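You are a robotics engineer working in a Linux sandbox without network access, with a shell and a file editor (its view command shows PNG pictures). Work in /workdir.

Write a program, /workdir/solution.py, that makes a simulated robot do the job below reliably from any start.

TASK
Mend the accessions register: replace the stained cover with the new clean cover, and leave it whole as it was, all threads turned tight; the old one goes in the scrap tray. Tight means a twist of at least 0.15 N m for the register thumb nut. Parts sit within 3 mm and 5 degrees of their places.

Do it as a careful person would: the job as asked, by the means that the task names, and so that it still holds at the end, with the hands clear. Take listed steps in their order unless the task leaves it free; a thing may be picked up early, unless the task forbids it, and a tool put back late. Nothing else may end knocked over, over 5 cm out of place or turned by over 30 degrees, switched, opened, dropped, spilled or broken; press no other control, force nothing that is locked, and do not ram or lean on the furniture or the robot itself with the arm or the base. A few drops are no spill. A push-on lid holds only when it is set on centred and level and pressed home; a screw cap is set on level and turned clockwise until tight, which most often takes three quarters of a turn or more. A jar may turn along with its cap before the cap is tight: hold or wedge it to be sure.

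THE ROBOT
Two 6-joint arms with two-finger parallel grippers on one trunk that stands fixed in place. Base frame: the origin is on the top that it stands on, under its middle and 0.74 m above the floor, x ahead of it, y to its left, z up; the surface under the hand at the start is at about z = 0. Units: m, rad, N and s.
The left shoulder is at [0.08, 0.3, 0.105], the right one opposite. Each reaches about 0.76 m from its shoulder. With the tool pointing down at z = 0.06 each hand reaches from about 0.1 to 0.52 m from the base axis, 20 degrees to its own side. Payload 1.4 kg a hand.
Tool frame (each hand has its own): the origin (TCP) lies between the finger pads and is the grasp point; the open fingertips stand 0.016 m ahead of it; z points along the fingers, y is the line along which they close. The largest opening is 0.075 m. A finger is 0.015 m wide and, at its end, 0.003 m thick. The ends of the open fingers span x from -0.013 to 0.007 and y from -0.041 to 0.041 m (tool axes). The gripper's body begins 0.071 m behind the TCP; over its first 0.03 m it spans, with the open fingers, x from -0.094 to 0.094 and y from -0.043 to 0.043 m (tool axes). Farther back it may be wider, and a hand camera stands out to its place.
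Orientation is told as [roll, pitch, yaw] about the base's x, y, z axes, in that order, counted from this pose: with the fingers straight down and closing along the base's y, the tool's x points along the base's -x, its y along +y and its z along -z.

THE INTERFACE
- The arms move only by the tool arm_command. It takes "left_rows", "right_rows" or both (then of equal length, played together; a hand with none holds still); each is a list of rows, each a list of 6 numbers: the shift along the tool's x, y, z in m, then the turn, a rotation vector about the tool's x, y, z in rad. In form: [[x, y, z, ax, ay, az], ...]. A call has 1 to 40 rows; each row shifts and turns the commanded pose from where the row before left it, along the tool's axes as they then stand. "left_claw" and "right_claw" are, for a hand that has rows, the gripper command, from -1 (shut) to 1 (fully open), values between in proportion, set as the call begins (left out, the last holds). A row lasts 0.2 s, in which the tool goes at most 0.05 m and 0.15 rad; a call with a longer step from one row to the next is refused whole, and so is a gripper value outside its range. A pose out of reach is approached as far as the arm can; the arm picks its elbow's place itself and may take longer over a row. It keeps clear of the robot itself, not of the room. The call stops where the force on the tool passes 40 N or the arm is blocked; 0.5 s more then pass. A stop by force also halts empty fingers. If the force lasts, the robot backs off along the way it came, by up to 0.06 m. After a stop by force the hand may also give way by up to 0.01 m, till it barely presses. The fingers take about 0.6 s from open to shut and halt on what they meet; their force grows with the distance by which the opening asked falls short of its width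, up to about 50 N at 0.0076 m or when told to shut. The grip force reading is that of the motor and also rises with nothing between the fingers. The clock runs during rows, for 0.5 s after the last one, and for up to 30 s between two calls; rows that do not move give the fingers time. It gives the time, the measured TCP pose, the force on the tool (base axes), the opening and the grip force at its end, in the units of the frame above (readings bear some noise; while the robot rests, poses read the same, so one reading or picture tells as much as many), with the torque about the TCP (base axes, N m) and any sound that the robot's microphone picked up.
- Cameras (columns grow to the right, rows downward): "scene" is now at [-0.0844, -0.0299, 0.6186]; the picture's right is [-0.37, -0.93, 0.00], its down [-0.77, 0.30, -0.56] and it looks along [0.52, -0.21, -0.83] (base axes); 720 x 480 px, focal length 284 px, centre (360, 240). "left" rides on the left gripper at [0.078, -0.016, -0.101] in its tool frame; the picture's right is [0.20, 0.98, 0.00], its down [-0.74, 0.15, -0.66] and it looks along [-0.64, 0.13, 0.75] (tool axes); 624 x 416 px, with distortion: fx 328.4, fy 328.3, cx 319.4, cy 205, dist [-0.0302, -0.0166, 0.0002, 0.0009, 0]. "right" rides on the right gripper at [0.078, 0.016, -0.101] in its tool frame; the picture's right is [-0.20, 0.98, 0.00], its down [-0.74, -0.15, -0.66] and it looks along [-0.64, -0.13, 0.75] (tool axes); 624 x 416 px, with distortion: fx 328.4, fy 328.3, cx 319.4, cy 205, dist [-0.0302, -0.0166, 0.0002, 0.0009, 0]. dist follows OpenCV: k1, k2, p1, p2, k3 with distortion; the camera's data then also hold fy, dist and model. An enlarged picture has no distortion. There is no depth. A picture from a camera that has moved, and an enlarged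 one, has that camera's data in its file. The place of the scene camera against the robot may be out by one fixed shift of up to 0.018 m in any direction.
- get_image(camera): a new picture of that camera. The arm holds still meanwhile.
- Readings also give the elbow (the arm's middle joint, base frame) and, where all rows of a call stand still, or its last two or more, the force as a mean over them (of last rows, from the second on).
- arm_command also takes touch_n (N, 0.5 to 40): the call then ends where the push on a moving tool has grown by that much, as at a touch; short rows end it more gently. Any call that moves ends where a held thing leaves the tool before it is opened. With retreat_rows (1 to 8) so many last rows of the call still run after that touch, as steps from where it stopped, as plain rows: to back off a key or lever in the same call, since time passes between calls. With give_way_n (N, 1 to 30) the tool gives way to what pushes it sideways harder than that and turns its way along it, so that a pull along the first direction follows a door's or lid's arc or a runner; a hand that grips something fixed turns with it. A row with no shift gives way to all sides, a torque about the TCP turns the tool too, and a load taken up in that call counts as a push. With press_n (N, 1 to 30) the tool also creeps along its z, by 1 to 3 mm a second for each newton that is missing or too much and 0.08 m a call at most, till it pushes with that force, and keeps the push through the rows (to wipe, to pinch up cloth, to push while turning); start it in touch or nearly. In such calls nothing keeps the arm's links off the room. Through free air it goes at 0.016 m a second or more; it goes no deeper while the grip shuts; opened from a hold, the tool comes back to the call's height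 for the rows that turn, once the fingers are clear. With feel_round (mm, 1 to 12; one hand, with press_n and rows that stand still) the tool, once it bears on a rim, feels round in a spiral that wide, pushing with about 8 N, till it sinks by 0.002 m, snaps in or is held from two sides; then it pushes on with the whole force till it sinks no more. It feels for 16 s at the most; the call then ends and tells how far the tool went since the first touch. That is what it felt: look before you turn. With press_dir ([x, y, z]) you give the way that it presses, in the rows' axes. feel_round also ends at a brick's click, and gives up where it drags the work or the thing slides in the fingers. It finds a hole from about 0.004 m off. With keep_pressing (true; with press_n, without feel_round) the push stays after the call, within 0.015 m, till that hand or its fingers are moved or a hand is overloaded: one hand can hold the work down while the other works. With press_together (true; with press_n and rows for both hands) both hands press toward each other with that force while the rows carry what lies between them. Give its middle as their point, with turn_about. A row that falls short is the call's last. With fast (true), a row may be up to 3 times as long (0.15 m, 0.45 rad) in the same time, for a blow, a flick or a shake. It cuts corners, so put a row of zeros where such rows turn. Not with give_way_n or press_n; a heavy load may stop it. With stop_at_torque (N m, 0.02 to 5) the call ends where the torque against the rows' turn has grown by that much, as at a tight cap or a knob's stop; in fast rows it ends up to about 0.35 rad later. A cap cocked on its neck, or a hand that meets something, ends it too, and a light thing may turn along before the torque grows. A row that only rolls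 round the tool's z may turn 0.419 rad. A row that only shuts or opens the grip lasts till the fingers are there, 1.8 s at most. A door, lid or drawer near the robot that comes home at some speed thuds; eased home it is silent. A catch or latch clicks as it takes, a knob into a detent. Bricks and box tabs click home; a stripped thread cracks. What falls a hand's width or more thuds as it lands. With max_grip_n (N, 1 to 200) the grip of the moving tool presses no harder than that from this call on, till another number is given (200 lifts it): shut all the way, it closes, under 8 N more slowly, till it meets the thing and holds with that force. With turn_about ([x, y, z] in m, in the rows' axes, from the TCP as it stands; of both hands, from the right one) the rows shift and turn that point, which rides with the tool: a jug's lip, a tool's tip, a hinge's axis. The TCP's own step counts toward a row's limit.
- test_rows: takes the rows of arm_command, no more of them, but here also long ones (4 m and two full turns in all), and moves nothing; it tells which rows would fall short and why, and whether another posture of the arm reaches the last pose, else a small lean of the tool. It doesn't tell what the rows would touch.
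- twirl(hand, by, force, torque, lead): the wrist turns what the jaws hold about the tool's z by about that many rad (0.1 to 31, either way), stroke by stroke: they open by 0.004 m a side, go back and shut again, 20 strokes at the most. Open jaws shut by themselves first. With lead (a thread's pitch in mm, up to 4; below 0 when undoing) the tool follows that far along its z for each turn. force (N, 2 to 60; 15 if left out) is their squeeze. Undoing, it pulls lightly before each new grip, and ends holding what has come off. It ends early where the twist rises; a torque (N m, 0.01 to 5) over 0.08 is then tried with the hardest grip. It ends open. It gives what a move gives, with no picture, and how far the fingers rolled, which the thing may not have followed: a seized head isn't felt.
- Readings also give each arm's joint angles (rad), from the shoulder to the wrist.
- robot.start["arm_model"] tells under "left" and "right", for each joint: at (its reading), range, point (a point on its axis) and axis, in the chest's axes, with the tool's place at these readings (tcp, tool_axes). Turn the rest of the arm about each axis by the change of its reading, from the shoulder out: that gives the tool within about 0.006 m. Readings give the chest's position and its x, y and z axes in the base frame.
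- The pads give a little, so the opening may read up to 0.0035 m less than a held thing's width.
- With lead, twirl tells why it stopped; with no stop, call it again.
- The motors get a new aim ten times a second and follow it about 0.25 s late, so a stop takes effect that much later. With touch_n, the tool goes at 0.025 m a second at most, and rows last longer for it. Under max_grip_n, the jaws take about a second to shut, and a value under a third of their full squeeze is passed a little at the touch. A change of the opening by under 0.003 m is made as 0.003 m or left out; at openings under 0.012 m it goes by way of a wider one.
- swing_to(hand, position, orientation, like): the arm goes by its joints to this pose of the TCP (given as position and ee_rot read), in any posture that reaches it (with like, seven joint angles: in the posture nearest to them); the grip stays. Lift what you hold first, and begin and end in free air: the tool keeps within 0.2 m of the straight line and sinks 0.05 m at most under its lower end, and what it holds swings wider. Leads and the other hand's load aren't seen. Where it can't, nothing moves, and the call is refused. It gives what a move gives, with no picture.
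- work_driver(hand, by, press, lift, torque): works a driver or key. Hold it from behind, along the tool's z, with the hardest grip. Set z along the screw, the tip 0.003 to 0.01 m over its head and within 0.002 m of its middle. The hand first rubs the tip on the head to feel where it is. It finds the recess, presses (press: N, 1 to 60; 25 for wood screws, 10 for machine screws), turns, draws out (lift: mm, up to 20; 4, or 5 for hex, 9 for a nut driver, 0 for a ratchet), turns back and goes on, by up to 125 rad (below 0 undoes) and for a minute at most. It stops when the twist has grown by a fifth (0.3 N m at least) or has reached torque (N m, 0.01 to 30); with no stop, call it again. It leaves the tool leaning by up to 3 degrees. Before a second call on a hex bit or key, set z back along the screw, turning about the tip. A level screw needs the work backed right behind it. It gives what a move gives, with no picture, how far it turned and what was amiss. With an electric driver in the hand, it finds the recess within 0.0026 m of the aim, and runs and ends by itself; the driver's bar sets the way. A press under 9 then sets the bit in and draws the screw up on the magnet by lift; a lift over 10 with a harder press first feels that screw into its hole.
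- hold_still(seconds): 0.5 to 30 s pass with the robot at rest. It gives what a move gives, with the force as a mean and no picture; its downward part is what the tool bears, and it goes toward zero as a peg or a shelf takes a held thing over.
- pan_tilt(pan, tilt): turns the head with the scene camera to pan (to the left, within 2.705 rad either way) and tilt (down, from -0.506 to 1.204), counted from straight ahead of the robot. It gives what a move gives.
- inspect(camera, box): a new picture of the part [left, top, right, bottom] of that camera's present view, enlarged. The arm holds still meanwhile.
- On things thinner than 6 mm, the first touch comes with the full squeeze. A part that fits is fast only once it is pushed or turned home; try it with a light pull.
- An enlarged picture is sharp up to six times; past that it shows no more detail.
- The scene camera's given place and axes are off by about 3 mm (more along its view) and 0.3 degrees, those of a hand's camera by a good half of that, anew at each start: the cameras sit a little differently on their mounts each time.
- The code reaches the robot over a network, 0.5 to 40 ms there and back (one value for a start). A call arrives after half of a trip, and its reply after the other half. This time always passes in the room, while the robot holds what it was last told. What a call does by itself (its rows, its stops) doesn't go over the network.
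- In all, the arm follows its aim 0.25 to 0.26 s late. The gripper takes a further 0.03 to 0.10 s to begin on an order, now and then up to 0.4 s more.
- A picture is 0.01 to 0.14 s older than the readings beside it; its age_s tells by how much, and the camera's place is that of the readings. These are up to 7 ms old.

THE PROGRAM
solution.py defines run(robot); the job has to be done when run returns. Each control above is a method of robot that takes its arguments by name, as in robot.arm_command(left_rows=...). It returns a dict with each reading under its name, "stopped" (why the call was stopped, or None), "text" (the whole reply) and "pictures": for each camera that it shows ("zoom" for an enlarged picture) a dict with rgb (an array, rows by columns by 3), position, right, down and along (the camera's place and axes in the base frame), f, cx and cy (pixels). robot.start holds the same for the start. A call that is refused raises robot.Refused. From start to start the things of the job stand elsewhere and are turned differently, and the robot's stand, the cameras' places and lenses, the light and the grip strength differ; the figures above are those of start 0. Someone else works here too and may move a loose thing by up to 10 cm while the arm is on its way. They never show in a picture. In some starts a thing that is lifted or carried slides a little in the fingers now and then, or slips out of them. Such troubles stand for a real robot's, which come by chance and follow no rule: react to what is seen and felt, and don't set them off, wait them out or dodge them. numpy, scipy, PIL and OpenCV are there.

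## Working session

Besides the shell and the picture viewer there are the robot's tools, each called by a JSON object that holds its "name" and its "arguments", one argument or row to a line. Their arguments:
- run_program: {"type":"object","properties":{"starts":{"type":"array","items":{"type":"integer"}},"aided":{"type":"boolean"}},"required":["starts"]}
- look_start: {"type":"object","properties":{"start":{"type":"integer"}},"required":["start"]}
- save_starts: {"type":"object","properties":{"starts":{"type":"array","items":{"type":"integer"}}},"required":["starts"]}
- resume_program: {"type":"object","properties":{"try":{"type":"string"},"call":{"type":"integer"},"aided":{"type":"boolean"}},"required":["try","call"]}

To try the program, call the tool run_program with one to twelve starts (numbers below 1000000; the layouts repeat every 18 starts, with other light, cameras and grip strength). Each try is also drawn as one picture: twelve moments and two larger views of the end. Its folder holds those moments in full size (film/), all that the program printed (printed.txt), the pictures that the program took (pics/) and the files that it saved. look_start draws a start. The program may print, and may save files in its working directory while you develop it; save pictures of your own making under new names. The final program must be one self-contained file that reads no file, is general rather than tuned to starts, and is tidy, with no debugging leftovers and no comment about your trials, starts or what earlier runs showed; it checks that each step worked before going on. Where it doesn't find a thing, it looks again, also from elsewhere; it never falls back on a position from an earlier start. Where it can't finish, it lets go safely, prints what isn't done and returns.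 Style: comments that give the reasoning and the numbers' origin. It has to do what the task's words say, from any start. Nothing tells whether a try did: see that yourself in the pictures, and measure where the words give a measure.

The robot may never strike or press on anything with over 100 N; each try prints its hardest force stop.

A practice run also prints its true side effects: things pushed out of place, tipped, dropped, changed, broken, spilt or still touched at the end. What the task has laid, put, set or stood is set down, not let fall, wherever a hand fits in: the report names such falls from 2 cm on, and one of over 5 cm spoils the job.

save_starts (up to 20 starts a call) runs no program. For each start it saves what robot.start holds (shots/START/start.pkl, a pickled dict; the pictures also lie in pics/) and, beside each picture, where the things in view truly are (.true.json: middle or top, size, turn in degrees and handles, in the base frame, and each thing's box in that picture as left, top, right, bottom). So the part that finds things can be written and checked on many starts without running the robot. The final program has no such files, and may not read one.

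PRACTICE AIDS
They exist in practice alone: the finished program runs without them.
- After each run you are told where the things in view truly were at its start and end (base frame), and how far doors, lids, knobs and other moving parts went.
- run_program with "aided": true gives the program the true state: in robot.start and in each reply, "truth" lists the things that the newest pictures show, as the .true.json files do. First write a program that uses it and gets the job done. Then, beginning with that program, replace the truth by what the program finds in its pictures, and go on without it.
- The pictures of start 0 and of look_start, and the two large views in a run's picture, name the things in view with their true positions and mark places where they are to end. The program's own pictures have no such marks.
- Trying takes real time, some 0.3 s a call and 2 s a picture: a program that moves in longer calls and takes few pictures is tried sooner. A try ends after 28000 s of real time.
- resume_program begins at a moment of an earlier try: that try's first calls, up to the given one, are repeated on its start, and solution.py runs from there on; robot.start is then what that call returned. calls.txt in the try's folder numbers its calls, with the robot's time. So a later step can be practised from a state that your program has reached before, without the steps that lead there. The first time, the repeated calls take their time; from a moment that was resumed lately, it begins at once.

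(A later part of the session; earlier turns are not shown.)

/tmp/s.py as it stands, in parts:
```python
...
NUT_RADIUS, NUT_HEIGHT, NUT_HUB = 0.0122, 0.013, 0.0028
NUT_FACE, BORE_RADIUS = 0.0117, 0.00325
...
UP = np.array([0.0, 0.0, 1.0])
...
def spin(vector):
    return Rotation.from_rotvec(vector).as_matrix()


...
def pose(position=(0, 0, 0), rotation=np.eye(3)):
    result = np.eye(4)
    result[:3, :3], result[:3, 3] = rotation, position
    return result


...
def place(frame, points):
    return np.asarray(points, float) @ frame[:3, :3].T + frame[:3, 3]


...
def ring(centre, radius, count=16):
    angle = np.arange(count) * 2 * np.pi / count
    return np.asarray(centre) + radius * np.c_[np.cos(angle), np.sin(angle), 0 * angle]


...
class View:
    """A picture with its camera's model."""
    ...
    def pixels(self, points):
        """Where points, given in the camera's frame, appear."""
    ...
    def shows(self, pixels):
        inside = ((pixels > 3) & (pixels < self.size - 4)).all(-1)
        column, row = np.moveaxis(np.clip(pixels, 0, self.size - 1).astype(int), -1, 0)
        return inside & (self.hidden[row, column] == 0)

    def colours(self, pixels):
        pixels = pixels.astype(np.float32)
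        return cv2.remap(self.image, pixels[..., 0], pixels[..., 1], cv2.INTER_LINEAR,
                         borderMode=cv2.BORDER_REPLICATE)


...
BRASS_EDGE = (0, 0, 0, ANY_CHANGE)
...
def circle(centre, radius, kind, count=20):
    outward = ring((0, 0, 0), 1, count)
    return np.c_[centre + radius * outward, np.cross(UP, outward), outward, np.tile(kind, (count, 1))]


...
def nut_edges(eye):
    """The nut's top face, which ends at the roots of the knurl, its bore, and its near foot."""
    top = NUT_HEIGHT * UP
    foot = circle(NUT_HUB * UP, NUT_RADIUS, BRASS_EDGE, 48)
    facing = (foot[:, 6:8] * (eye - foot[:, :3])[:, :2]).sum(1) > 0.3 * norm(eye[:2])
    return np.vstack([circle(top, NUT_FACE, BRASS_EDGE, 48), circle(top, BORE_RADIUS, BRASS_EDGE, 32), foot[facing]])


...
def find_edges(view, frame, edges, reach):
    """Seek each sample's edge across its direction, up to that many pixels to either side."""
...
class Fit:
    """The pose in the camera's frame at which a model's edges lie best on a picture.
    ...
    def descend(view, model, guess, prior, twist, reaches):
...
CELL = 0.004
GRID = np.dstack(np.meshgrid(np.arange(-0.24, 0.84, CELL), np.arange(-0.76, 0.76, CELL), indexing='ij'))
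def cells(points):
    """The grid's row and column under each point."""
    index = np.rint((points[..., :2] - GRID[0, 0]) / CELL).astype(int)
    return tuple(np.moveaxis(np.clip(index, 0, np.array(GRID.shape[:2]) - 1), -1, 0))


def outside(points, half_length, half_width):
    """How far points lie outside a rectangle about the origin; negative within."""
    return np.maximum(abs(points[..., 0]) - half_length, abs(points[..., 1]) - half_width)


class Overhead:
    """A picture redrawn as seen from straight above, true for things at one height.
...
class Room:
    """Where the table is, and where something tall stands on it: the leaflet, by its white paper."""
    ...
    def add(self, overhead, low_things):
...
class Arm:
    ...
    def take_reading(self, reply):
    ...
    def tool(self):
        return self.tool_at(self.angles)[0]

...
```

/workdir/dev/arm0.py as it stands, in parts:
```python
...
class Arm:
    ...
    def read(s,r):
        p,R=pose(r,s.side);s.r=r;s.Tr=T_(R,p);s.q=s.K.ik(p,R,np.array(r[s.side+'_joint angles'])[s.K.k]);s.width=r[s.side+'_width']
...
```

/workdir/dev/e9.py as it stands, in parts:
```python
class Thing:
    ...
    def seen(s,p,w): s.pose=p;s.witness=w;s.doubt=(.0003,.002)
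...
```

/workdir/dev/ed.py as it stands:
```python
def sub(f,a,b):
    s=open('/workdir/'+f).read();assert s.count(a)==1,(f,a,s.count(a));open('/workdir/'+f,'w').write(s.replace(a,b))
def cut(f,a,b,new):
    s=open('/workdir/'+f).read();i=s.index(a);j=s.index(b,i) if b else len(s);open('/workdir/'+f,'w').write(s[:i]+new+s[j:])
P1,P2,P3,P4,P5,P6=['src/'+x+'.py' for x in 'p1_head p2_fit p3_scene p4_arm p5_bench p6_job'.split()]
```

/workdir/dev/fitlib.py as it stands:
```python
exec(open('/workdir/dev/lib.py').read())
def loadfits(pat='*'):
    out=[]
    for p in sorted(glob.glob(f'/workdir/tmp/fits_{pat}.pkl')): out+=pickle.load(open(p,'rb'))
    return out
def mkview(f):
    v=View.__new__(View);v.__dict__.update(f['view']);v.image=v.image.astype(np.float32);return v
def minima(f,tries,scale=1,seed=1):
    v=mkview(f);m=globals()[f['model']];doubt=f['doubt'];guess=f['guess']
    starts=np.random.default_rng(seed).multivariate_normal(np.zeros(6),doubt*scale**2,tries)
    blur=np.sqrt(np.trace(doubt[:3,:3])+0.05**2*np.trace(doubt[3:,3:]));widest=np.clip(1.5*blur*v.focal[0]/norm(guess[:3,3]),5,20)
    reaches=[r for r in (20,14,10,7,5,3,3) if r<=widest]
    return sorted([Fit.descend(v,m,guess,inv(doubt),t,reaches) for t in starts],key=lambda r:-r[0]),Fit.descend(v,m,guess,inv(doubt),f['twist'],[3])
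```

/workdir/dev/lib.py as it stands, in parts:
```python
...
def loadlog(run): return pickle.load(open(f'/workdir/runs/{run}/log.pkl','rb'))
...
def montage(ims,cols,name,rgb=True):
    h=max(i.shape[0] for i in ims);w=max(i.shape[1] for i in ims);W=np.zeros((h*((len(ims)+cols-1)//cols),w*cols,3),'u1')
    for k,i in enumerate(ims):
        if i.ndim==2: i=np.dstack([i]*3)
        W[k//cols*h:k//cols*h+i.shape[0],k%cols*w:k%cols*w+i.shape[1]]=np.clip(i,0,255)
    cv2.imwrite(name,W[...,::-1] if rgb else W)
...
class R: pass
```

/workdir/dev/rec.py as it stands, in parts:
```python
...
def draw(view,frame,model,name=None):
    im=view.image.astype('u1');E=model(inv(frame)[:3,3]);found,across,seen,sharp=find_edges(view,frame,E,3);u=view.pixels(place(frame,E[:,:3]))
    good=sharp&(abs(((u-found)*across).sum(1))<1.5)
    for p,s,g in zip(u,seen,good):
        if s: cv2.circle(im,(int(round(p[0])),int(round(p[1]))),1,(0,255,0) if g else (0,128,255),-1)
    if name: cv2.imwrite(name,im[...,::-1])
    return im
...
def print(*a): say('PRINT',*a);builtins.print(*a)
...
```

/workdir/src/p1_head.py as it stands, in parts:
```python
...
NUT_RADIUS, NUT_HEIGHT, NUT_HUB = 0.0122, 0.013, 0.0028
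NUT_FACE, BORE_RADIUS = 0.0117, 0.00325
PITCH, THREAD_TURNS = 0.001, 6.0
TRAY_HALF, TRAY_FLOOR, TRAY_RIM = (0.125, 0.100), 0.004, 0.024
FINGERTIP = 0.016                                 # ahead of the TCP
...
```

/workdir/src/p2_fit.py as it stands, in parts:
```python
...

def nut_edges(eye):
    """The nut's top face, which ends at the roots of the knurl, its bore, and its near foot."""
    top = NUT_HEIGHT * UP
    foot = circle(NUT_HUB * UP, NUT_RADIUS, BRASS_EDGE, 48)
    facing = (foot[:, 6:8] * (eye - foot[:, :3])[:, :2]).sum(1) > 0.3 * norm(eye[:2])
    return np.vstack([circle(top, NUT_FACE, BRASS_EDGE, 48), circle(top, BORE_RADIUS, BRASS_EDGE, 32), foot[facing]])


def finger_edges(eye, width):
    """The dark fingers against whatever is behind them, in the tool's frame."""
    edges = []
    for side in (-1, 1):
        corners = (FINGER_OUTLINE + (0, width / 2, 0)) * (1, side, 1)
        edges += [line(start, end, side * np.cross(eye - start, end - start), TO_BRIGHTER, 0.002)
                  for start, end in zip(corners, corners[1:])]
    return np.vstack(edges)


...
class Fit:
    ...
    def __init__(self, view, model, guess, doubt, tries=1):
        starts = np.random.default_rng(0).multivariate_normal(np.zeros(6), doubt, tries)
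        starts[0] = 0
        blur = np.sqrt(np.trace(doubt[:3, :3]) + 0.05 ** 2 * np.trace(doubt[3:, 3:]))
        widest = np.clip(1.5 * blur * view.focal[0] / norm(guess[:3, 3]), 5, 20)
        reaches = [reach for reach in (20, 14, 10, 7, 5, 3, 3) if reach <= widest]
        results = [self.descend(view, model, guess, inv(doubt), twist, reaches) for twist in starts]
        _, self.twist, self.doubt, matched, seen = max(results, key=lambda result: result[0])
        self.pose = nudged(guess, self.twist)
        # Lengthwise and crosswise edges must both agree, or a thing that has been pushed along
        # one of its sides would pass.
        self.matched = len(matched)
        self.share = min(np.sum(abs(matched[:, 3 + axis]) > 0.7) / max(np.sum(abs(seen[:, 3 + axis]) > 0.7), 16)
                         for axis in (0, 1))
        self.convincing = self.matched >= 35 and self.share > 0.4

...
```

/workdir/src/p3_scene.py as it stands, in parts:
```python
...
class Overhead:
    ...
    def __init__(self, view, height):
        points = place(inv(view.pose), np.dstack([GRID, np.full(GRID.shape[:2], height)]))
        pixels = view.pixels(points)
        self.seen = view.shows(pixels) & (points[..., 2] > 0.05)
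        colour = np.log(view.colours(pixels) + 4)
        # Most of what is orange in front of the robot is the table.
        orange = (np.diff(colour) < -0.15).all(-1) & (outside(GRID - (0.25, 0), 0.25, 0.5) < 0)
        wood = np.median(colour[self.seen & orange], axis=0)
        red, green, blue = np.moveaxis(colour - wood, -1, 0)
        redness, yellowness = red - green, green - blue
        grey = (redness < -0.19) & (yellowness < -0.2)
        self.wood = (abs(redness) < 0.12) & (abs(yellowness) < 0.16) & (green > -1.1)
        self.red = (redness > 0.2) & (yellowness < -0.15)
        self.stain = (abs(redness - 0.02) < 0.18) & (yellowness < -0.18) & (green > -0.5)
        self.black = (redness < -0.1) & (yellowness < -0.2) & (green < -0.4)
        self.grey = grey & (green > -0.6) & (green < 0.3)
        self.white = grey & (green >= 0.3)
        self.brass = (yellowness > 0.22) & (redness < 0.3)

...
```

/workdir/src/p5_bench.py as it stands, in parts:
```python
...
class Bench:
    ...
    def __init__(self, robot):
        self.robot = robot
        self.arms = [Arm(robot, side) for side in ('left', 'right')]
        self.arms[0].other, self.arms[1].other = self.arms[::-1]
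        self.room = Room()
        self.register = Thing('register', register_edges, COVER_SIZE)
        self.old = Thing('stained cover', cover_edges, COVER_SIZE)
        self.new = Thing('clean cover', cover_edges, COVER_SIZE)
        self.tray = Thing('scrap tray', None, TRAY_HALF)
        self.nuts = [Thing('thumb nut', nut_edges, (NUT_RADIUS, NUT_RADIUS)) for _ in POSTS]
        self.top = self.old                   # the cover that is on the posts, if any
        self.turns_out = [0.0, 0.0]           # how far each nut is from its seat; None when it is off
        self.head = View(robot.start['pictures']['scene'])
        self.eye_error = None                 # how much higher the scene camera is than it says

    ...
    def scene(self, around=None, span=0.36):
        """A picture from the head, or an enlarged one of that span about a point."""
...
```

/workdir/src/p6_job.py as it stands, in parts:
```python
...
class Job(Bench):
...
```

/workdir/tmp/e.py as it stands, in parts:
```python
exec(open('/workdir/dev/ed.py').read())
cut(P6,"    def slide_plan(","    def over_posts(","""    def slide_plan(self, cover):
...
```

```bash
cd /workdir && cat > dev/share.py <<'E'
exec(open('/workdir/dev/fitlib.py').read())
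import collections
rows=[]
for p in sorted(glob.glob('/workdir/tmp/fits_*.pkl')):
  for f in pickle.load(open(p,'rb')):
    v=mkview(f);_,tw,_,m,s=Fit.descend(v,globals()[f['model']],f['guess'],inv(f['doubt']),f['twist'],[3])
    new=((m[:,6:8]**2).sum(0)/np.maximum((s[:,6:8]**2).sum(0),16)).min()
    rows.append((f['run'],f['n'],f['model'],f['by'],f['ok'],f['matched'],f['share'],new,(m[:,6:8]**2).sum(0),(s[:,6:8]**2).sum(0)))
pickle.dump(rows,open('/workdir/tmp/share.pkl','wb'))
for r in rows:
    if r[5]>=20 and(not r[4] or min(r[6],r[7])<.5): print(r[0][-8:],r[1],r[2][:4],r[3][:40],r[4],r[5],'%.2f %.2f'%r[6:8],r[8].round(),r[9].round())
E
python dev/share.py | awk '!s[$1" "$2" "$3]++'
```

```text
start108 68 nut_ check_load<unscrew<take_nuts_off<attempt True 36 0.46 0.51 [25. 14.] [48. 28.]
start108 71 nut_ check_load<carry<park_nut<take_nuts_off False 35 0.38 0.40 [19. 18.] [48. 28.]
start109 87 regi measure<wind_back<unscrew<take_nuts_off True 63 0.48 0.48 [43. 20.] [69. 42.]
start109 113 regi measure<wind_back<unscrew<take_nuts_off True 71 0.49 0.49 [47. 24.] [77. 49.]
start109 117 regi measure<wind_back<unscrew<take_nuts_off True 72 0.46 0.46 [49. 23.] [80. 50.]
start109 125 regi measure<wind_back<unscrew<take_nuts_off True 75 0.49 0.49 [49. 26.] [82. 53.]
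start111 32 regi measure<wind_back<unscrew<take_nuts_off True 112 0.48 0.47 [46. 65.] [97. 68.]
start111 40 regi measure<wind_back<unscrew<take_nuts_off True 112 0.48 0.48 [48. 64.] [99. 68.]
start111 45 regi measure<wind_back<unscrew<take_nuts_off True 113 0.47 0.47 [47. 66.] [99. 68.]
start111 49 regi measure<wind_back<unscrew<take_nuts_off True 113 0.48 0.48 [48. 65.] [101.  68.]
start111 54 regi measure<wind_back<unscrew<take_nuts_off True 111 0.48 0.48 [48. 63.] [99. 68.]
start111 58 regi measure<wind_back<unscrew<take_nuts_off True 112 0.48 0.48 [48. 64.] [100.  68.]
start111 62 regi measure<wind_back<unscrew<take_nuts_off True 114 0.49 0.49 [49. 65.] [99. 69.]
start111 69 nut_ check_load<unscrew<take_nuts_off<attempt True 39 0.45 0.44 [21. 18.] [48. 26.]
start111 72 nut_ check_load<carry<park_nut<take_nuts_off False 36 0.36 0.37 [18. 18.] [48. 26.]
start111 102 regi measure<wind_back<unscrew<take_nuts_off True 158 0.50 0.50 [79. 79.] [159.  90.]
start111 114 regi measure<wind_back<unscrew<take_nuts_off True 158 0.50 0.49 [78. 79.] [159.  90.]
start111 118 regi measure<wind_back<unscrew<take_nuts_off True 153 0.47 0.47 [75. 78.] [159.  90.]
start111 129 nut_ check_load<unscrew<take_nuts_off<attempt True 51 0.43 0.55 [37. 15.] [48. 27.]
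start111 359 regi measure<look<start_nut<put_nuts_on True 75 0.52 0.48 [60. 14.] [95. 29.]
start112 138 nut_ check_load<unscrew<take_nuts_off<attempt False 40 0.26 0.34 [32. 10.] [49. 29.]
_start24 24 regi measure<wind_back<unscrew<take_nuts_off False 36 0.17 0.17 [21. 15.] [120.  77.]
_start24 106 nut_ check_load<unscrew<take_nuts_off<attempt True 41 0.45 0.46 [22. 19.] [48. 26.]
_start24 109 nut_ check_load<carry<park_nut<take_nuts_off True 43 0.46 0.49 [23. 20.] [48. 26.]
_start24 233 page measure<look<fit_new_cover<attempt True 75 0.44 0.72 [53. 22.] [59. 30.]
start110 146 nut_ check_load<unscrew<take_nuts_off<attempt False 36 0.36 0.38 [18. 18.] [48. 27.]
start110 340 nut_ measure<look<approach<pick_nut True 43 0.41 0.43 [25. 20.] [51. 45.]
start110 343 nut_ measure<look<take<pick_nut False 26 0.29 0.30 [18.  8.] [48. 27.]
start110 364 nut_ measure<look<approach<pick_nut True 49 0.47 0.48 [25. 23.] [51. 46.]
start110 417 nut_ check_load<carry<start_nut<put_nuts_on True 43 0.46 0.47 [30. 13.] [48. 27.]
start113 74 nut_ check_load<unscrew<take_nuts_off<attempt False 32 0.32 0.34 [16. 16.] [48. 25.]
start113 136 nut_ check_load<unscrew<take_nuts_off<attempt False 30 0.17 0.19 [25.  5.] [49. 28.]
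start113 186 cove measure<look<approach<pick_cover False 22 0.02 0.02 [ 3. 19.] [154. 109.]
start113 383 nut_ check_load<carry<start_nut<put_nuts_on True 46 0.46 0.54 [31. 15.] [48. 27.]
start115 70 nut_ check_load<carry<park_nut<take_nuts_off True 37 0.41 0.43 [21. 16.] [48. 27.]
start115 131 nut_ check_load<carry<park_nut<take_nuts_off True 41 0.46 0.47 [23. 18.] [48. 28.]
start115 408 regi measure<look<approach<reach_nut False 146 0.03 0.03 [  5. 141.] [160. 141.]
start120 134 nut_ check_load<unscrew<take_nuts_off<attempt True 52 0.48 0.54 [37. 15.] [48. 28.]
start121 46 regi measure<wind_back<unscrew<take_nuts_off False 29 0.14 0.14 [16. 13.] [113.  26.]
start121 50 regi measure<wind_back<unscrew<take_nuts_off True 84 0.43 0.40 [72. 12.] [116.  30.]
start121 154 nut_ check_load<unscrew<take_nuts_off<attempt True 44 0.46 0.48 [23. 21.] [49. 28.]
start122 11 regi measure<look<hold<reach_nut False 146 0.37 0.37 [ 45. 101.] [123. 124.]
start122 64 nut_ check_load<unscrew<take_nuts_off<attempt True 39 0.45 0.46 [22. 18.] [48. 25.]
start122 83 nut_ measure<look<approach<pick_nut False 33 0.35 0.34 [19. 15.] [51. 45.]
start122 92 nut_ measure<look<approach<pick_nut False 32 0.35 0.33 [17. 15.] [51. 45.]
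start122 100 nut_ measure<look<approach<pick_nut False 33 0.35 0.34 [17. 16.] [51. 46.]
start122 108 nut_ measure<look<approach<pick_nut False 33 0.33 0.34 [17. 16.] [51. 46.]
start122 116 nut_ measure<look<approach<pick_nut False 36 0.32 0.31 [16. 19.] [51. 45.]
start124 70 nut_ check_load<unscrew<take_nuts_off<attempt True 41 0.47 0.48 [23. 18.] [48. 27.]
start124 73 nut_ check_load<carry<park_nut<take_nuts_off True 40 0.44 0.45 [22. 18.] [48. 27.]
start124 112 regi measure<wind_back<unscrew<take_nuts_off True 84 0.47 0.47 [57. 27.] [120.  28.]
start124 116 regi measure<wind_back<unscrew<take_nuts_off True 89 0.48 0.48 [59. 30.] [123.  31.]
start124 120 regi measure<wind_back<unscrew<take_nuts_off True 84 0.48 0.48 [57. 27.] [119.  28.]
start124 124 regi measure<wind_back<unscrew<take_nuts_off True 85 0.47 0.47 [58. 27.] [124.  31.]
start124 134 nut_ check_load<carry<park_nut<take_nuts_off False 34 0.36 0.38 [18. 16.] [48. 25.]
start124 208 cove check_load<carry<fit_new_cover<attempt False 23 0.13 0.14 [13. 11.] [89. 76.]
start124 209 cove check_load<set_down<free_hands<start_afr False 22 0.13 0.13 [ 9. 11.] [74. 75.]
start124 216 page fit_in_scene<spot_register<spot<survey False 126 0.37 0.32 [62. 65.] [135. 201.]
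start124 223 page fit_in_scene<spot_register<spot<survey False 133 0.39 0.35 [62. 70.] [134. 202.]
start124 229 page fit_in_scene<spot_register<spot<survey False 63 0.19 0.18 [28. 36.] [132. 204.]
start124 236 page fit_in_scene<spot_register<spot<survey False 59 0.17 0.17 [27. 35.] [131. 204.]
start124 243 page fit_in_scene<spot_register<spot<survey False 130 0.39 0.34 [60. 69.] [134. 202.]
start124 244 cove fit_in_scene<spot_cover<spot_cover_on_pa False 125 0.12 0.12 [101.  24.] [230. 202.]
start124 250 page fit_in_scene<spot_register<spot<survey False 71 0.21 0.20 [31. 40.] [135. 201.]
start124 257 page fit_in_scene<spot_register<spot<survey False 60 0.13 0.13 [17. 40.] [133. 203.]
start124 264 page fit_in_scene<spot_register<spot<survey False 129 0.38 0.34 [62. 68.] [134. 202.]
start124 265 cove fit_in_scene<spot_cover<spot_cover_on_pa False 106 0.12 0.12 [27. 81.] [230. 202.]
start124 271 page fit_in_scene<spot_register<spot<survey False 59 0.17 0.17 [28. 34.] [132. 204.]
start124 278 page fit_in_scene<spot_register<spot<survey False 60 0.15 0.14 [30. 28.] [131. 205.]
start124 285 page fit_in_scene<spot_register<spot<survey False 121 0.35 0.30 [59. 62.] [134. 202.]
start124 292 page fit_in_scene<spot_register<spot<survey False 125 0.37 0.33 [60. 65.] [136. 200.]
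start124 299 page fit_in_scene<spot_register<spot<survey False 61 0.15 0.16 [29. 33.] [131. 205.]
start124 306 page fit_in_scene<spot_register<spot<survey False 126 0.37 0.33 [60. 66.] [134. 202.]
start124 307 cove fit_in_scene<spot_cover<spot_cover_on_pa False 123 0.10 0.11 [102.  22.] [230. 202.]
start124 313 page fit_in_scene<spot_register<spot<survey False 44 0.14 0.13 [17. 30.] [132. 204.]
start125 233 page measure<look<fit_new_cover<attempt False 58 0.06 0.34 [53.  5.] [56. 14.]
start125 273 page measure<look<fit_new_cover<attempt False 63 0.25 0.58 [54.  9.] [58. 15.]
start125 302 page measure<look<fit_new_cover<attempt False 69 0.31 0.64 [59. 10.] [60. 16.]
start125 333 page measure<look<fit_new_cover<attempt False 60 0.19 0.46 [52.  7.] [57. 15.]
start125 352 cove measure<look<approach<pick_cover False 93 0.28 0.28 [67. 26.] [104.  94.]
```

```bash
cd /workdir && cat > dev/nutsee.py <<'E'
exec(open('/workdir/dev/lib.py').read())
T={'036_start125':(206,[(.376,.309,.009),(.317,.323,.009)]),'036_start122':(78,[(.216,.136,.034),(.324,.174,.044)]),'036_start110':(351,[(.209,.143,.009),(.389,.109,.044)]),'036_start124':(215,[(.287,.165,.009)])}
ims=[]
for run,(n,P) in T.items():
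    L=loadlog(run);e=[e for e in L['log'] if e['name']=='get_image' and 'scene' in e['r']['pictures'] and e['n']<=n+1][-1]
    v=View(e['r']['pictures']['scene']);o=Overhead(v,.009)
    share=cv2.GaussianBlur((o.seen&o.brass).astype(np.float32),(0,0),0.5*NUT_RADIUS/CELL)
    for p in P:
        u=v.pixels(place(inv(v.pose),p)).astype(int);eye=v.pose[:3,3];q=eye+(np.array(p)-eye)*(.009-eye[2])/(p[2]-eye[2]);i,j=cells(q)
        print(run,e['n'],share[i-5:i+6,j-5:j+6].max().round(2))
        ims.append(cv2.resize(v.image[u[1]-20:u[1]+20,u[0]-20:u[0]+20],(300,300),interpolation=cv2.INTER_NEAREST))
montage(ims,4,'/workdir/tmp/m.png')
E
python dev/nutsee.py
```

```text
036_start125 206 0.71
036_start125 206 0.45
036_start122 78 0.88
036_start122 78 0.74
036_start110 351 0.65
036_start110 351 0.78
036_start124 215 0.9
```

View /workdir/tmp/m.png

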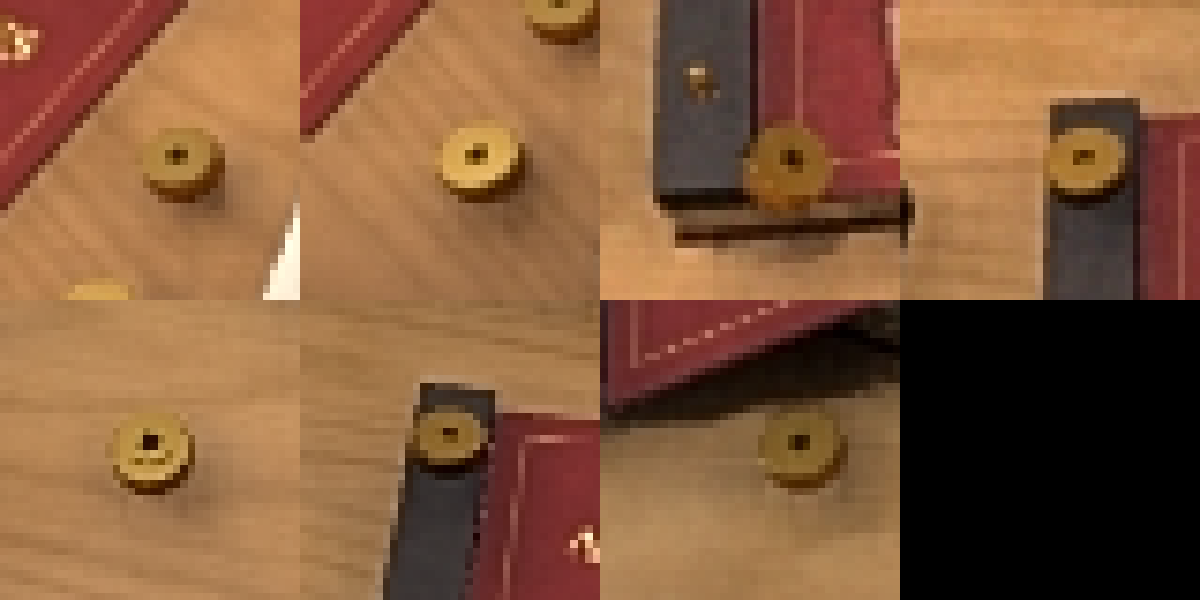

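```bash
cd /workdir && cat > dev/nutset.py <<'E'
# scene pictures with the arms masked, for tuning
exec(open('/workdir/dev/lib.py').read())
out=[]
for run in sorted(os.listdir('/workdir/runs')):
    if not os.path.exists(f'/workdir/runs/{run}/log.pkl') or run<'028': continue
    L=loadlog(run)
    if L['start'].get('time',1)!=0 or 'pictures' not in L['start']: continue
    rb=R();rb.start=L['start'];j=Job(rb);last=rb.start;k=0
    for e in L['log']:
        if 'left_position' in e['r']: last=e['r']
        if e['name']=='get_image' and 'scene' in e['r']['pictures']:
            for a in j.arms: a.take_reading(last)
            rb.get_image=lambda camera:e['r'];v=j.scene()
            if not j.room.tall.any() and k==0: o=Overhead(v,0);j.room.add(o,[]) if 0 else None
            k+=1;rest=all(a.tool[2,3]>.2 for a in j.arms)
            if rest: out.append(dict(run=run,n=e['n'],view={**vars(v),'image':v.image.astype('u1')}))
    print(run,k,end='; ')
pickle.dump(out,open('/workdir/tmp/scenes.pkl','wb'));print(len(out))
E
time python dev/nutset.py
```

```text
029_start26 8; 029_start27 11; 030_start27 0; 031_start10 0; 032_start24 4; 032_start28 6; 032_start35 18; 032_start45 8; 034_start28 1; 034_start31 1; 035_start108 7; 035_start109 9; 035_start111 7; 035_start112 7; 035_start118 9; 035_start24 9; 036_start110 12; 036_start113 10; 036_start115 7; 036_start119 7; 036_start120 7; 036_start121 7; 036_start122 7; 036_start123 7; 036_start124 21; 036_start125 16; 146
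real	0m11.936s
user	0m8.478s
sys	0m1.841s
```

```bash
cd /workdir && cat > dev/nutpeaks.py <<'E'
exec(open('/workdir/dev/fitlib.py').read())
from scipy.ndimage import maximum_filter
S=pickle.load(open('/workdir/tmp/scenes.pkl','rb'));rooms={};rows=[]
def feats(v,h):
    pts=place(inv(v.pose),np.dstack([GRID,np.full(GRID.shape[:2],h)]));px=v.pixels(pts);seen=v.shows(px)&(pts[...,2]>.05);c=np.log(v.colours(px)+4)
    orange=(np.diff(c)<-.15).all(-1)&(outside(GRID-(.25,0),.25,.5)<0);w=np.median(c[seen&orange],0);r,g,b=np.moveaxis(c-w,-1,0);return seen,r-g,g-b,g,px
for s in S:
    v=mkview(s);o=Overhead(v,0)
    if s['run'] not in rooms: rooms[s['run']]=Room();rooms[s['run']].add(o,[])
    room=rooms[s['run']];seen,rd,yl,g,px=feats(v,.009)
    B=lambda m:cv2.GaussianBlur((seen&m).astype('f4'),(0,0),.5*NUT_RADIUS/CELL)
    a=B((yl>.22)&(rd<.3));b=B((yl-rd>.2)&(yl>.1));c=B((yl>.15)&(rd<.3))
    m=np.maximum(np.maximum(a,b),c);pk=(m==maximum_filter(m,7))&(m>.25)&(room.tall==0)&(outside(GRID-(.3,.05),.25,.45)<0)
    for i,j in np.argwhere(pk):
        u=px[i,j].astype(int)
        if u.min()<12: continue
        rows.append((s['run'],s['n'],*[x[i-2:i+3,j-2:j+3].max() for x in(a,b,c)],v.image[u[1]-12:u[1]+12,u[0]-12:u[0]+12].astype('u1')))
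pickle.dump(rows,open('/workdir/tmp/peaks.pkl','wb'))
rows=[r for r in rows if r[5].shape[:2]==(24,24)];rows.sort(key=lambda r:r[3]);print(len(rows),np.histogram([r[3] for r in rows],np.arange(0,1.05,.1))[0])
sel=[r for r in rows if min(r[2:5])<.6];sel=[sel[i] for i in np.unique(np.linspace(0,len(sel)-1,120).astype(int))];ims=[]
for r in sel:
    im=cv2.resize(r[5],(96,96),interpolation=cv2.INTER_NEAREST);cv2.putText(im,'%.0f %.0f %.0f'%tuple(100*np.array(r[2:5])),(2,12),0,.42,(0,255,255),1);ims.append(im)
montage(ims,14,'/workdir/tmp/m.png')
E
python dev/nutpeaks.py
```

```text
635 [355   2   2   1   4   4  22  58 144  43]
```

View /workdir/tmp/m.png

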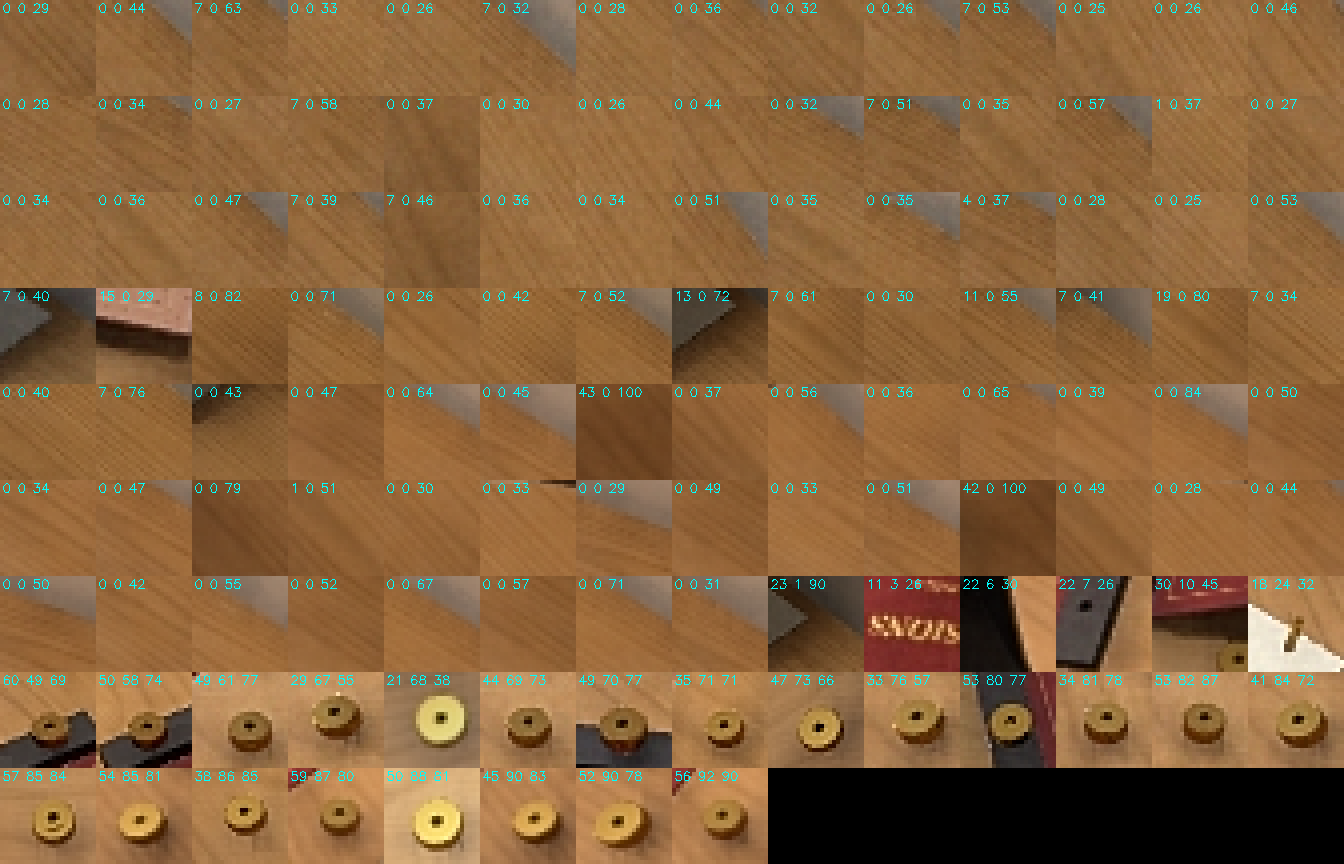

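```bash
cd /workdir && python - <<'E'
exec(open('/workdir/dev/lib.py').read())
rows=pickle.load(open('/workdir/tmp/peaks.pkl','rb'));rows.sort(key=lambda r:r[3]);ims=[]
for r in rows:
    if .1<r[3]<.62:
        im=cv2.resize(r[5],(120,120),interpolation=cv2.INTER_NEAREST);cv2.putText(im,'%.0f %.0f'%tuple(100*np.array(r[2:4])),(2,12),0,.45,(0,255,255),1);ims.append(im)
montage(ims,8,'/workdir/tmp/m.png')
E
```

```text
(no output)
```

View /workdir/tmp/m.png

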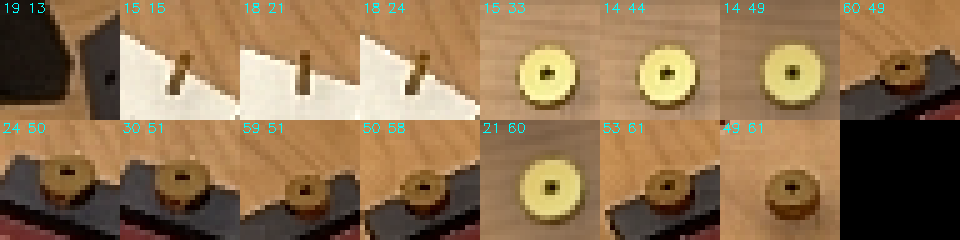

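```bash
cd /workdir && sed -i 's/a=B((yl>.22)&(rd<.3));b=B((yl-rd>.2)&(yl>.1));c=B((yl>.15)&(rd<.3))/a=B((yl-rd>.2)\&(yl>-.1));b=B((yl-rd>.18)\&(yl>-.1));c=B((yl-np.minimum(rd,.1)>.2)\&(yl>-.1)\&(rd<.3))/; s/(m>.25)/(m>.15)/' dev/nutpeaks.py && python dev/nutpeaks.py && python - <<'E'
exec(open('/workdir/dev/lib.py').read())
rows=pickle.load(open('/workdir/tmp/peaks.pkl','rb'));rows.sort(key=lambda r:r[4]);ims=[]
for r in rows:
    if .18<max(r[2:5]) and min(r[2:5])<.62:
        im=cv2.resize(r[5],(96,96),interpolation=cv2.INTER_NEAREST);cv2.putText(im,'%.0f %.0f %.0f'%tuple(100*np.array(r[2:5])),(2,12),0,.42,(0,255,255),1);ims.append(im)
montage(ims,12,'/workdir/tmp/m.png')
E
```

```text
352 [  3  53  16   0   0   1   6  37 162  74]
```

View /workdir/tmp/m.png

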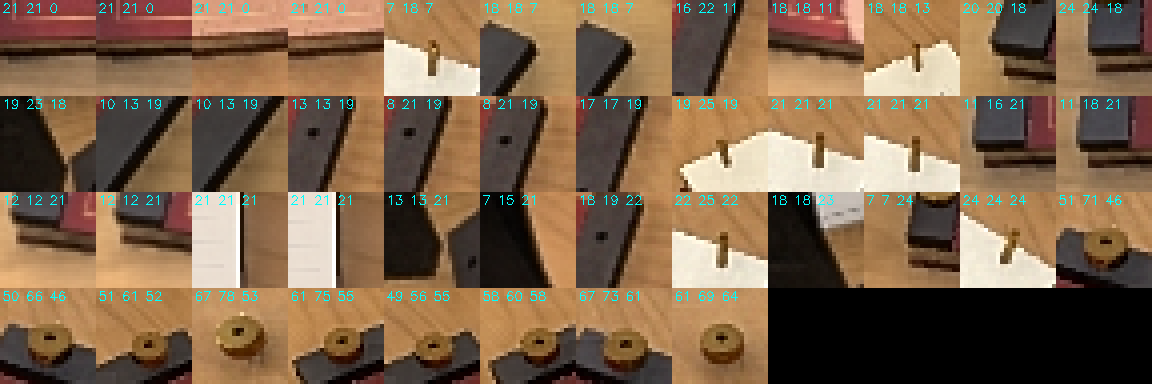

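```bash
cd /workdir && cat > dev/hub.py <<'E'
exec(open('/workdir/dev/fitlib.py').read())
F=[f for f in loadfits('036_start110') if f['model']=='nut_edges' and f['n'] in (338,340,343,364,395,397,400,403,417)]
F=list({f['n']:f for f in F}.values())
flip=pose((NUT_HEIGHT+NUT_HUB)*UP,spin((np.pi,0,0)))
def base(eye):
    foot=circle(NUT_HEIGHT*UP,NUT_RADIUS,BRASS_EDGE,48);facing=(foot[:,6:8]*(eye-foot[:,:3])[:,:2]).sum(1)>0.3*norm(eye[:2])
    return np.vstack([circle(NUT_HUB*UP,NUT_FACE,BRASS_EDGE,48),circle(0*UP,BORE_RADIUS,BRASS_EDGE,32),foot[facing]])
ims=[]
for f in F:
    v=mkview(f);fit=Fit(v,base,f['pose']@flip,np.diag(np.repeat([.001,.02],3)**2),10);res=[]
    for r in np.arange(.005,.0085,.00025):
        E=circle(0*UP,r,BRASS_EDGE,40);found,across,seen,sharp=find_edges(v,fit.pose,E,2);u=v.pixels(place(fit.pose,E[:,:3]));res.append((sharp&(abs(((u-found)*across).sum(1))<1)).sum())
    print(f['n'],fit.matched,round(fit.share,2),res)
    im=draw(v,fit.pose,lambda e:np.vstack([base(e),circle(0*UP,.007,BRASS_EDGE,32)]));u=v.pixels(fit.pose[:3,3]).astype(int);ims.append(cv2.resize(im[max(u[1]-120,0):u[1]+100,u[0]-110:u[0]+110],None,fx=2,fy=2))
montage(ims[:6],3,'/workdir/tmp/m.png')
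E
python dev/hub.py | sed 's/np.int64//g;s/[()]//g'
```

```text
338 88 0.86 [0, 0, 1, 0, 0, 0, 0, 6, 29, 17, 1, 4, 4, 6, 7]
340 87 0.86 [0, 0, 0, 0, 0, 0, 0, 3, 23, 12, 2, 3, 3, 3, 4]
343 57 0.66 [0, 0, 1, 1, 1, 1, 1, 8, 21, 16, 5, 3, 5, 4, 3]
364 90 0.92 [0, 0, 0, 0, 0, 0, 0, 6, 31, 21, 2, 3, 5, 8, 6]
395 89 0.91 [0, 0, 0, 0, 0, 0, 1, 4, 18, 13, 3, 4, 5, 6, 7]
397 93 0.93 [0, 0, 1, 0, 0, 0, 0, 1, 26, 16, 3, 6, 2, 2, 3]
400 54 0.71 [0, 0, 0, 0, 1, 1, 0, 1, 16, 16, 10, 2, 3, 5, 4]
403 60 0.79 [2, 2, 2, 2, 1, 0, 0, 3, 17, 21, 10, 7, 2, 4, 3]
417 58 0.75 [0, 0, 3, 2, 1, 0, 0, 4, 16, 19, 12, 6, 3, 4, 3]
```

View /workdir/tmp/m.png

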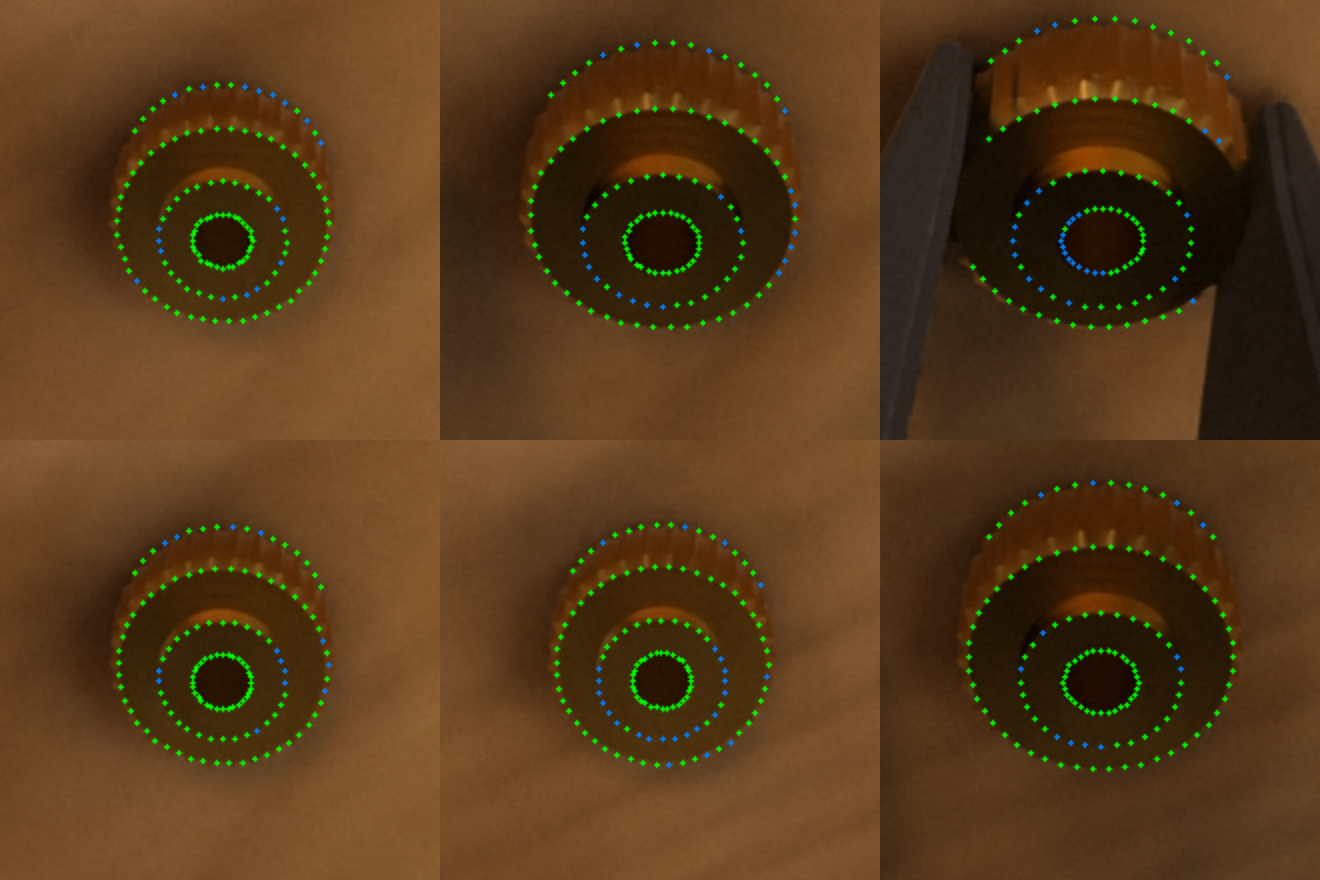

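```bash
cd /workdir && python - <<'E'
exec(open('/workdir/dev/ed.py').read())
cut(P2,'def nut_edges(eye):','def finger_edges','''def nut_edges(eye):
    """The face that is turned to the eye, out to the roots of the knurl; its bore; the near side of the other rim."""
    face, bore, other = (NUT_HEIGHT, NUT_HEIGHT, NUT_HUB) if eye[2] > NUT_MIDDLE else (NUT_HUB, 0, NUT_HEIGHT)
    rim = circle(other * UP, NUT_RADIUS, BRASS_EDGE, 48)
    facing = (rim[:, 6:8] * (eye - rim[:, :3])[:, :2]).sum(1) > 0.3 * norm(eye[:2])
    return np.vstack([circle(face * UP, NUT_FACE, BRASS_EDGE, 48), circle(bore * UP, BORE_RADIUS, BRASS_EDGE, 32),
                      rim[facing]])


''')
sub(P1,'''NUT_FACE, BORE_RADIUS = 0.0117, 0.00325
''','''NUT_FACE, BORE_RADIUS = 0.0117, 0.00325
NUT_MIDDLE = (NUT_HUB + NUT_HEIGHT) / 2           # of the knurl
''')
sub(P2,'''        _, self.twist, self.doubt, matched, seen = max(results, key=lambda result: result[0])''','''        self.merit, self.twist, self.doubt, matched, seen = max(results, key=lambda result: result[0])''')
sub(P2,'''        self.share = min(np.sum(abs(matched[:, 3 + axis]) > 0.7) / max(np.sum(abs(seen[:, 3 + axis]) > 0.7), 16)
                         for axis in (0, 1))
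''','''        self.share = min((matched[:, 6:8] ** 2).sum(0) / np.maximum((seen[:, 6:8] ** 2).sum(0), 12))
''')
sub(P3,'''self.brass = (yellowness > 0.22) & (redness < 0.3)''','''self.brass = (yellowness - redness > 0.18) & (yellowness > -0.1)''')
E
cat > dev/att.py <<'E'
exec(open('/workdir/dev/fitlib.py').read())
F=[]
for p in sorted(glob.glob('/workdir/tmp/fits_036*.pkl')):
    G=[f for f in pickle.load(open(p,'rb')) if f['model']=='nut_edges' and 'approach' in f['by'] and f['tries']==20]
    F+=G if '110' in p else G[:2] if '122' in p else G[:1]
rng=np.random.default_rng(1);tries=int(sys.argv[1]);rot=float(sys.argv[2]);ims=[]
for f in F:
    v=mkview(f);cam=v.pose;res=[]
    for k in range(4):
        mid=place(cam@f['pose'],NUT_MIDDLE*UP)+rng.normal(0,1,3)*[.004,.004,.003];t=time.time()
        A=[np.eye(3),spin((np.pi,0,0))]+[spin(a) for a in ring(0*UP,np.pi/2,8)]
        fits=[Fit(v,nut_edges,inv(cam)@pose(mid,a)@pose(-NUT_MIDDLE*UP),np.diag(np.repeat([.005,rot],3)**2),tries) for a in A]
        b=max(fits,key=lambda x:x.merit);res.append('%3.0f° %.0f/%d'%(np.degrees(np.arccos((cam@b.pose)[2,2])),b.merit,b.matched))
    print(f['run'],f['n'],res,round(time.time()-t,1),flush=True)
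E
python dev/att.py 16 0.3
```

```text
036_start110 259 ['  3° 83/93', '  2° 74/89', '  3° 84/93', '  3° 84/92'] 1.7
036_start110 338 ['176° 80/92', '176° 81/93', '176° 78/90', '178° 69/85'] 1.6
036_start110 364 [' 77° 40/44', '177° 76/89', '  4° 55/63', '  7° 42/50'] 1.6
036_start110 395 ['176° 75/90', '177° 76/90', '176° 78/92', '176° 79/92'] 1.7
036_start113 248 ['  4° 80/97', '  4° 79/95', '  4° 78/93', '  4° 79/97'] 1.7
036_start115 226 ['  3° 81/95', '  3° 81/95', '  3° 72/92', '  3° 80/95'] 1.6
036_start119 216 ['  1° 80/91', '  2° 69/87', '  1° 80/91', '  1° 75/91'] 1.8
036_start120 220 ['  2° 80/96', '  1° 79/94', '  2° 80/96', '178° 60/69'] 1.6
036_start121 245 ['  1° 71/89', '  1° 70/87', '  0° 70/85', '  1° 68/84'] 1.7
036_start122 83 [' 19° 41/55', ' 28° 62/83', ' 28° 66/80', ' 28° 53/72'] 1.7
036_start122 92 [' 26° 40/54', '106° 69/78', '105° 59/62', ' 99° 52/57'] 1.7
036_start123 256 ['  4° 80/91', '175° 69/82', '  3° 77/92', '  3° 79/91'] 1.7
```

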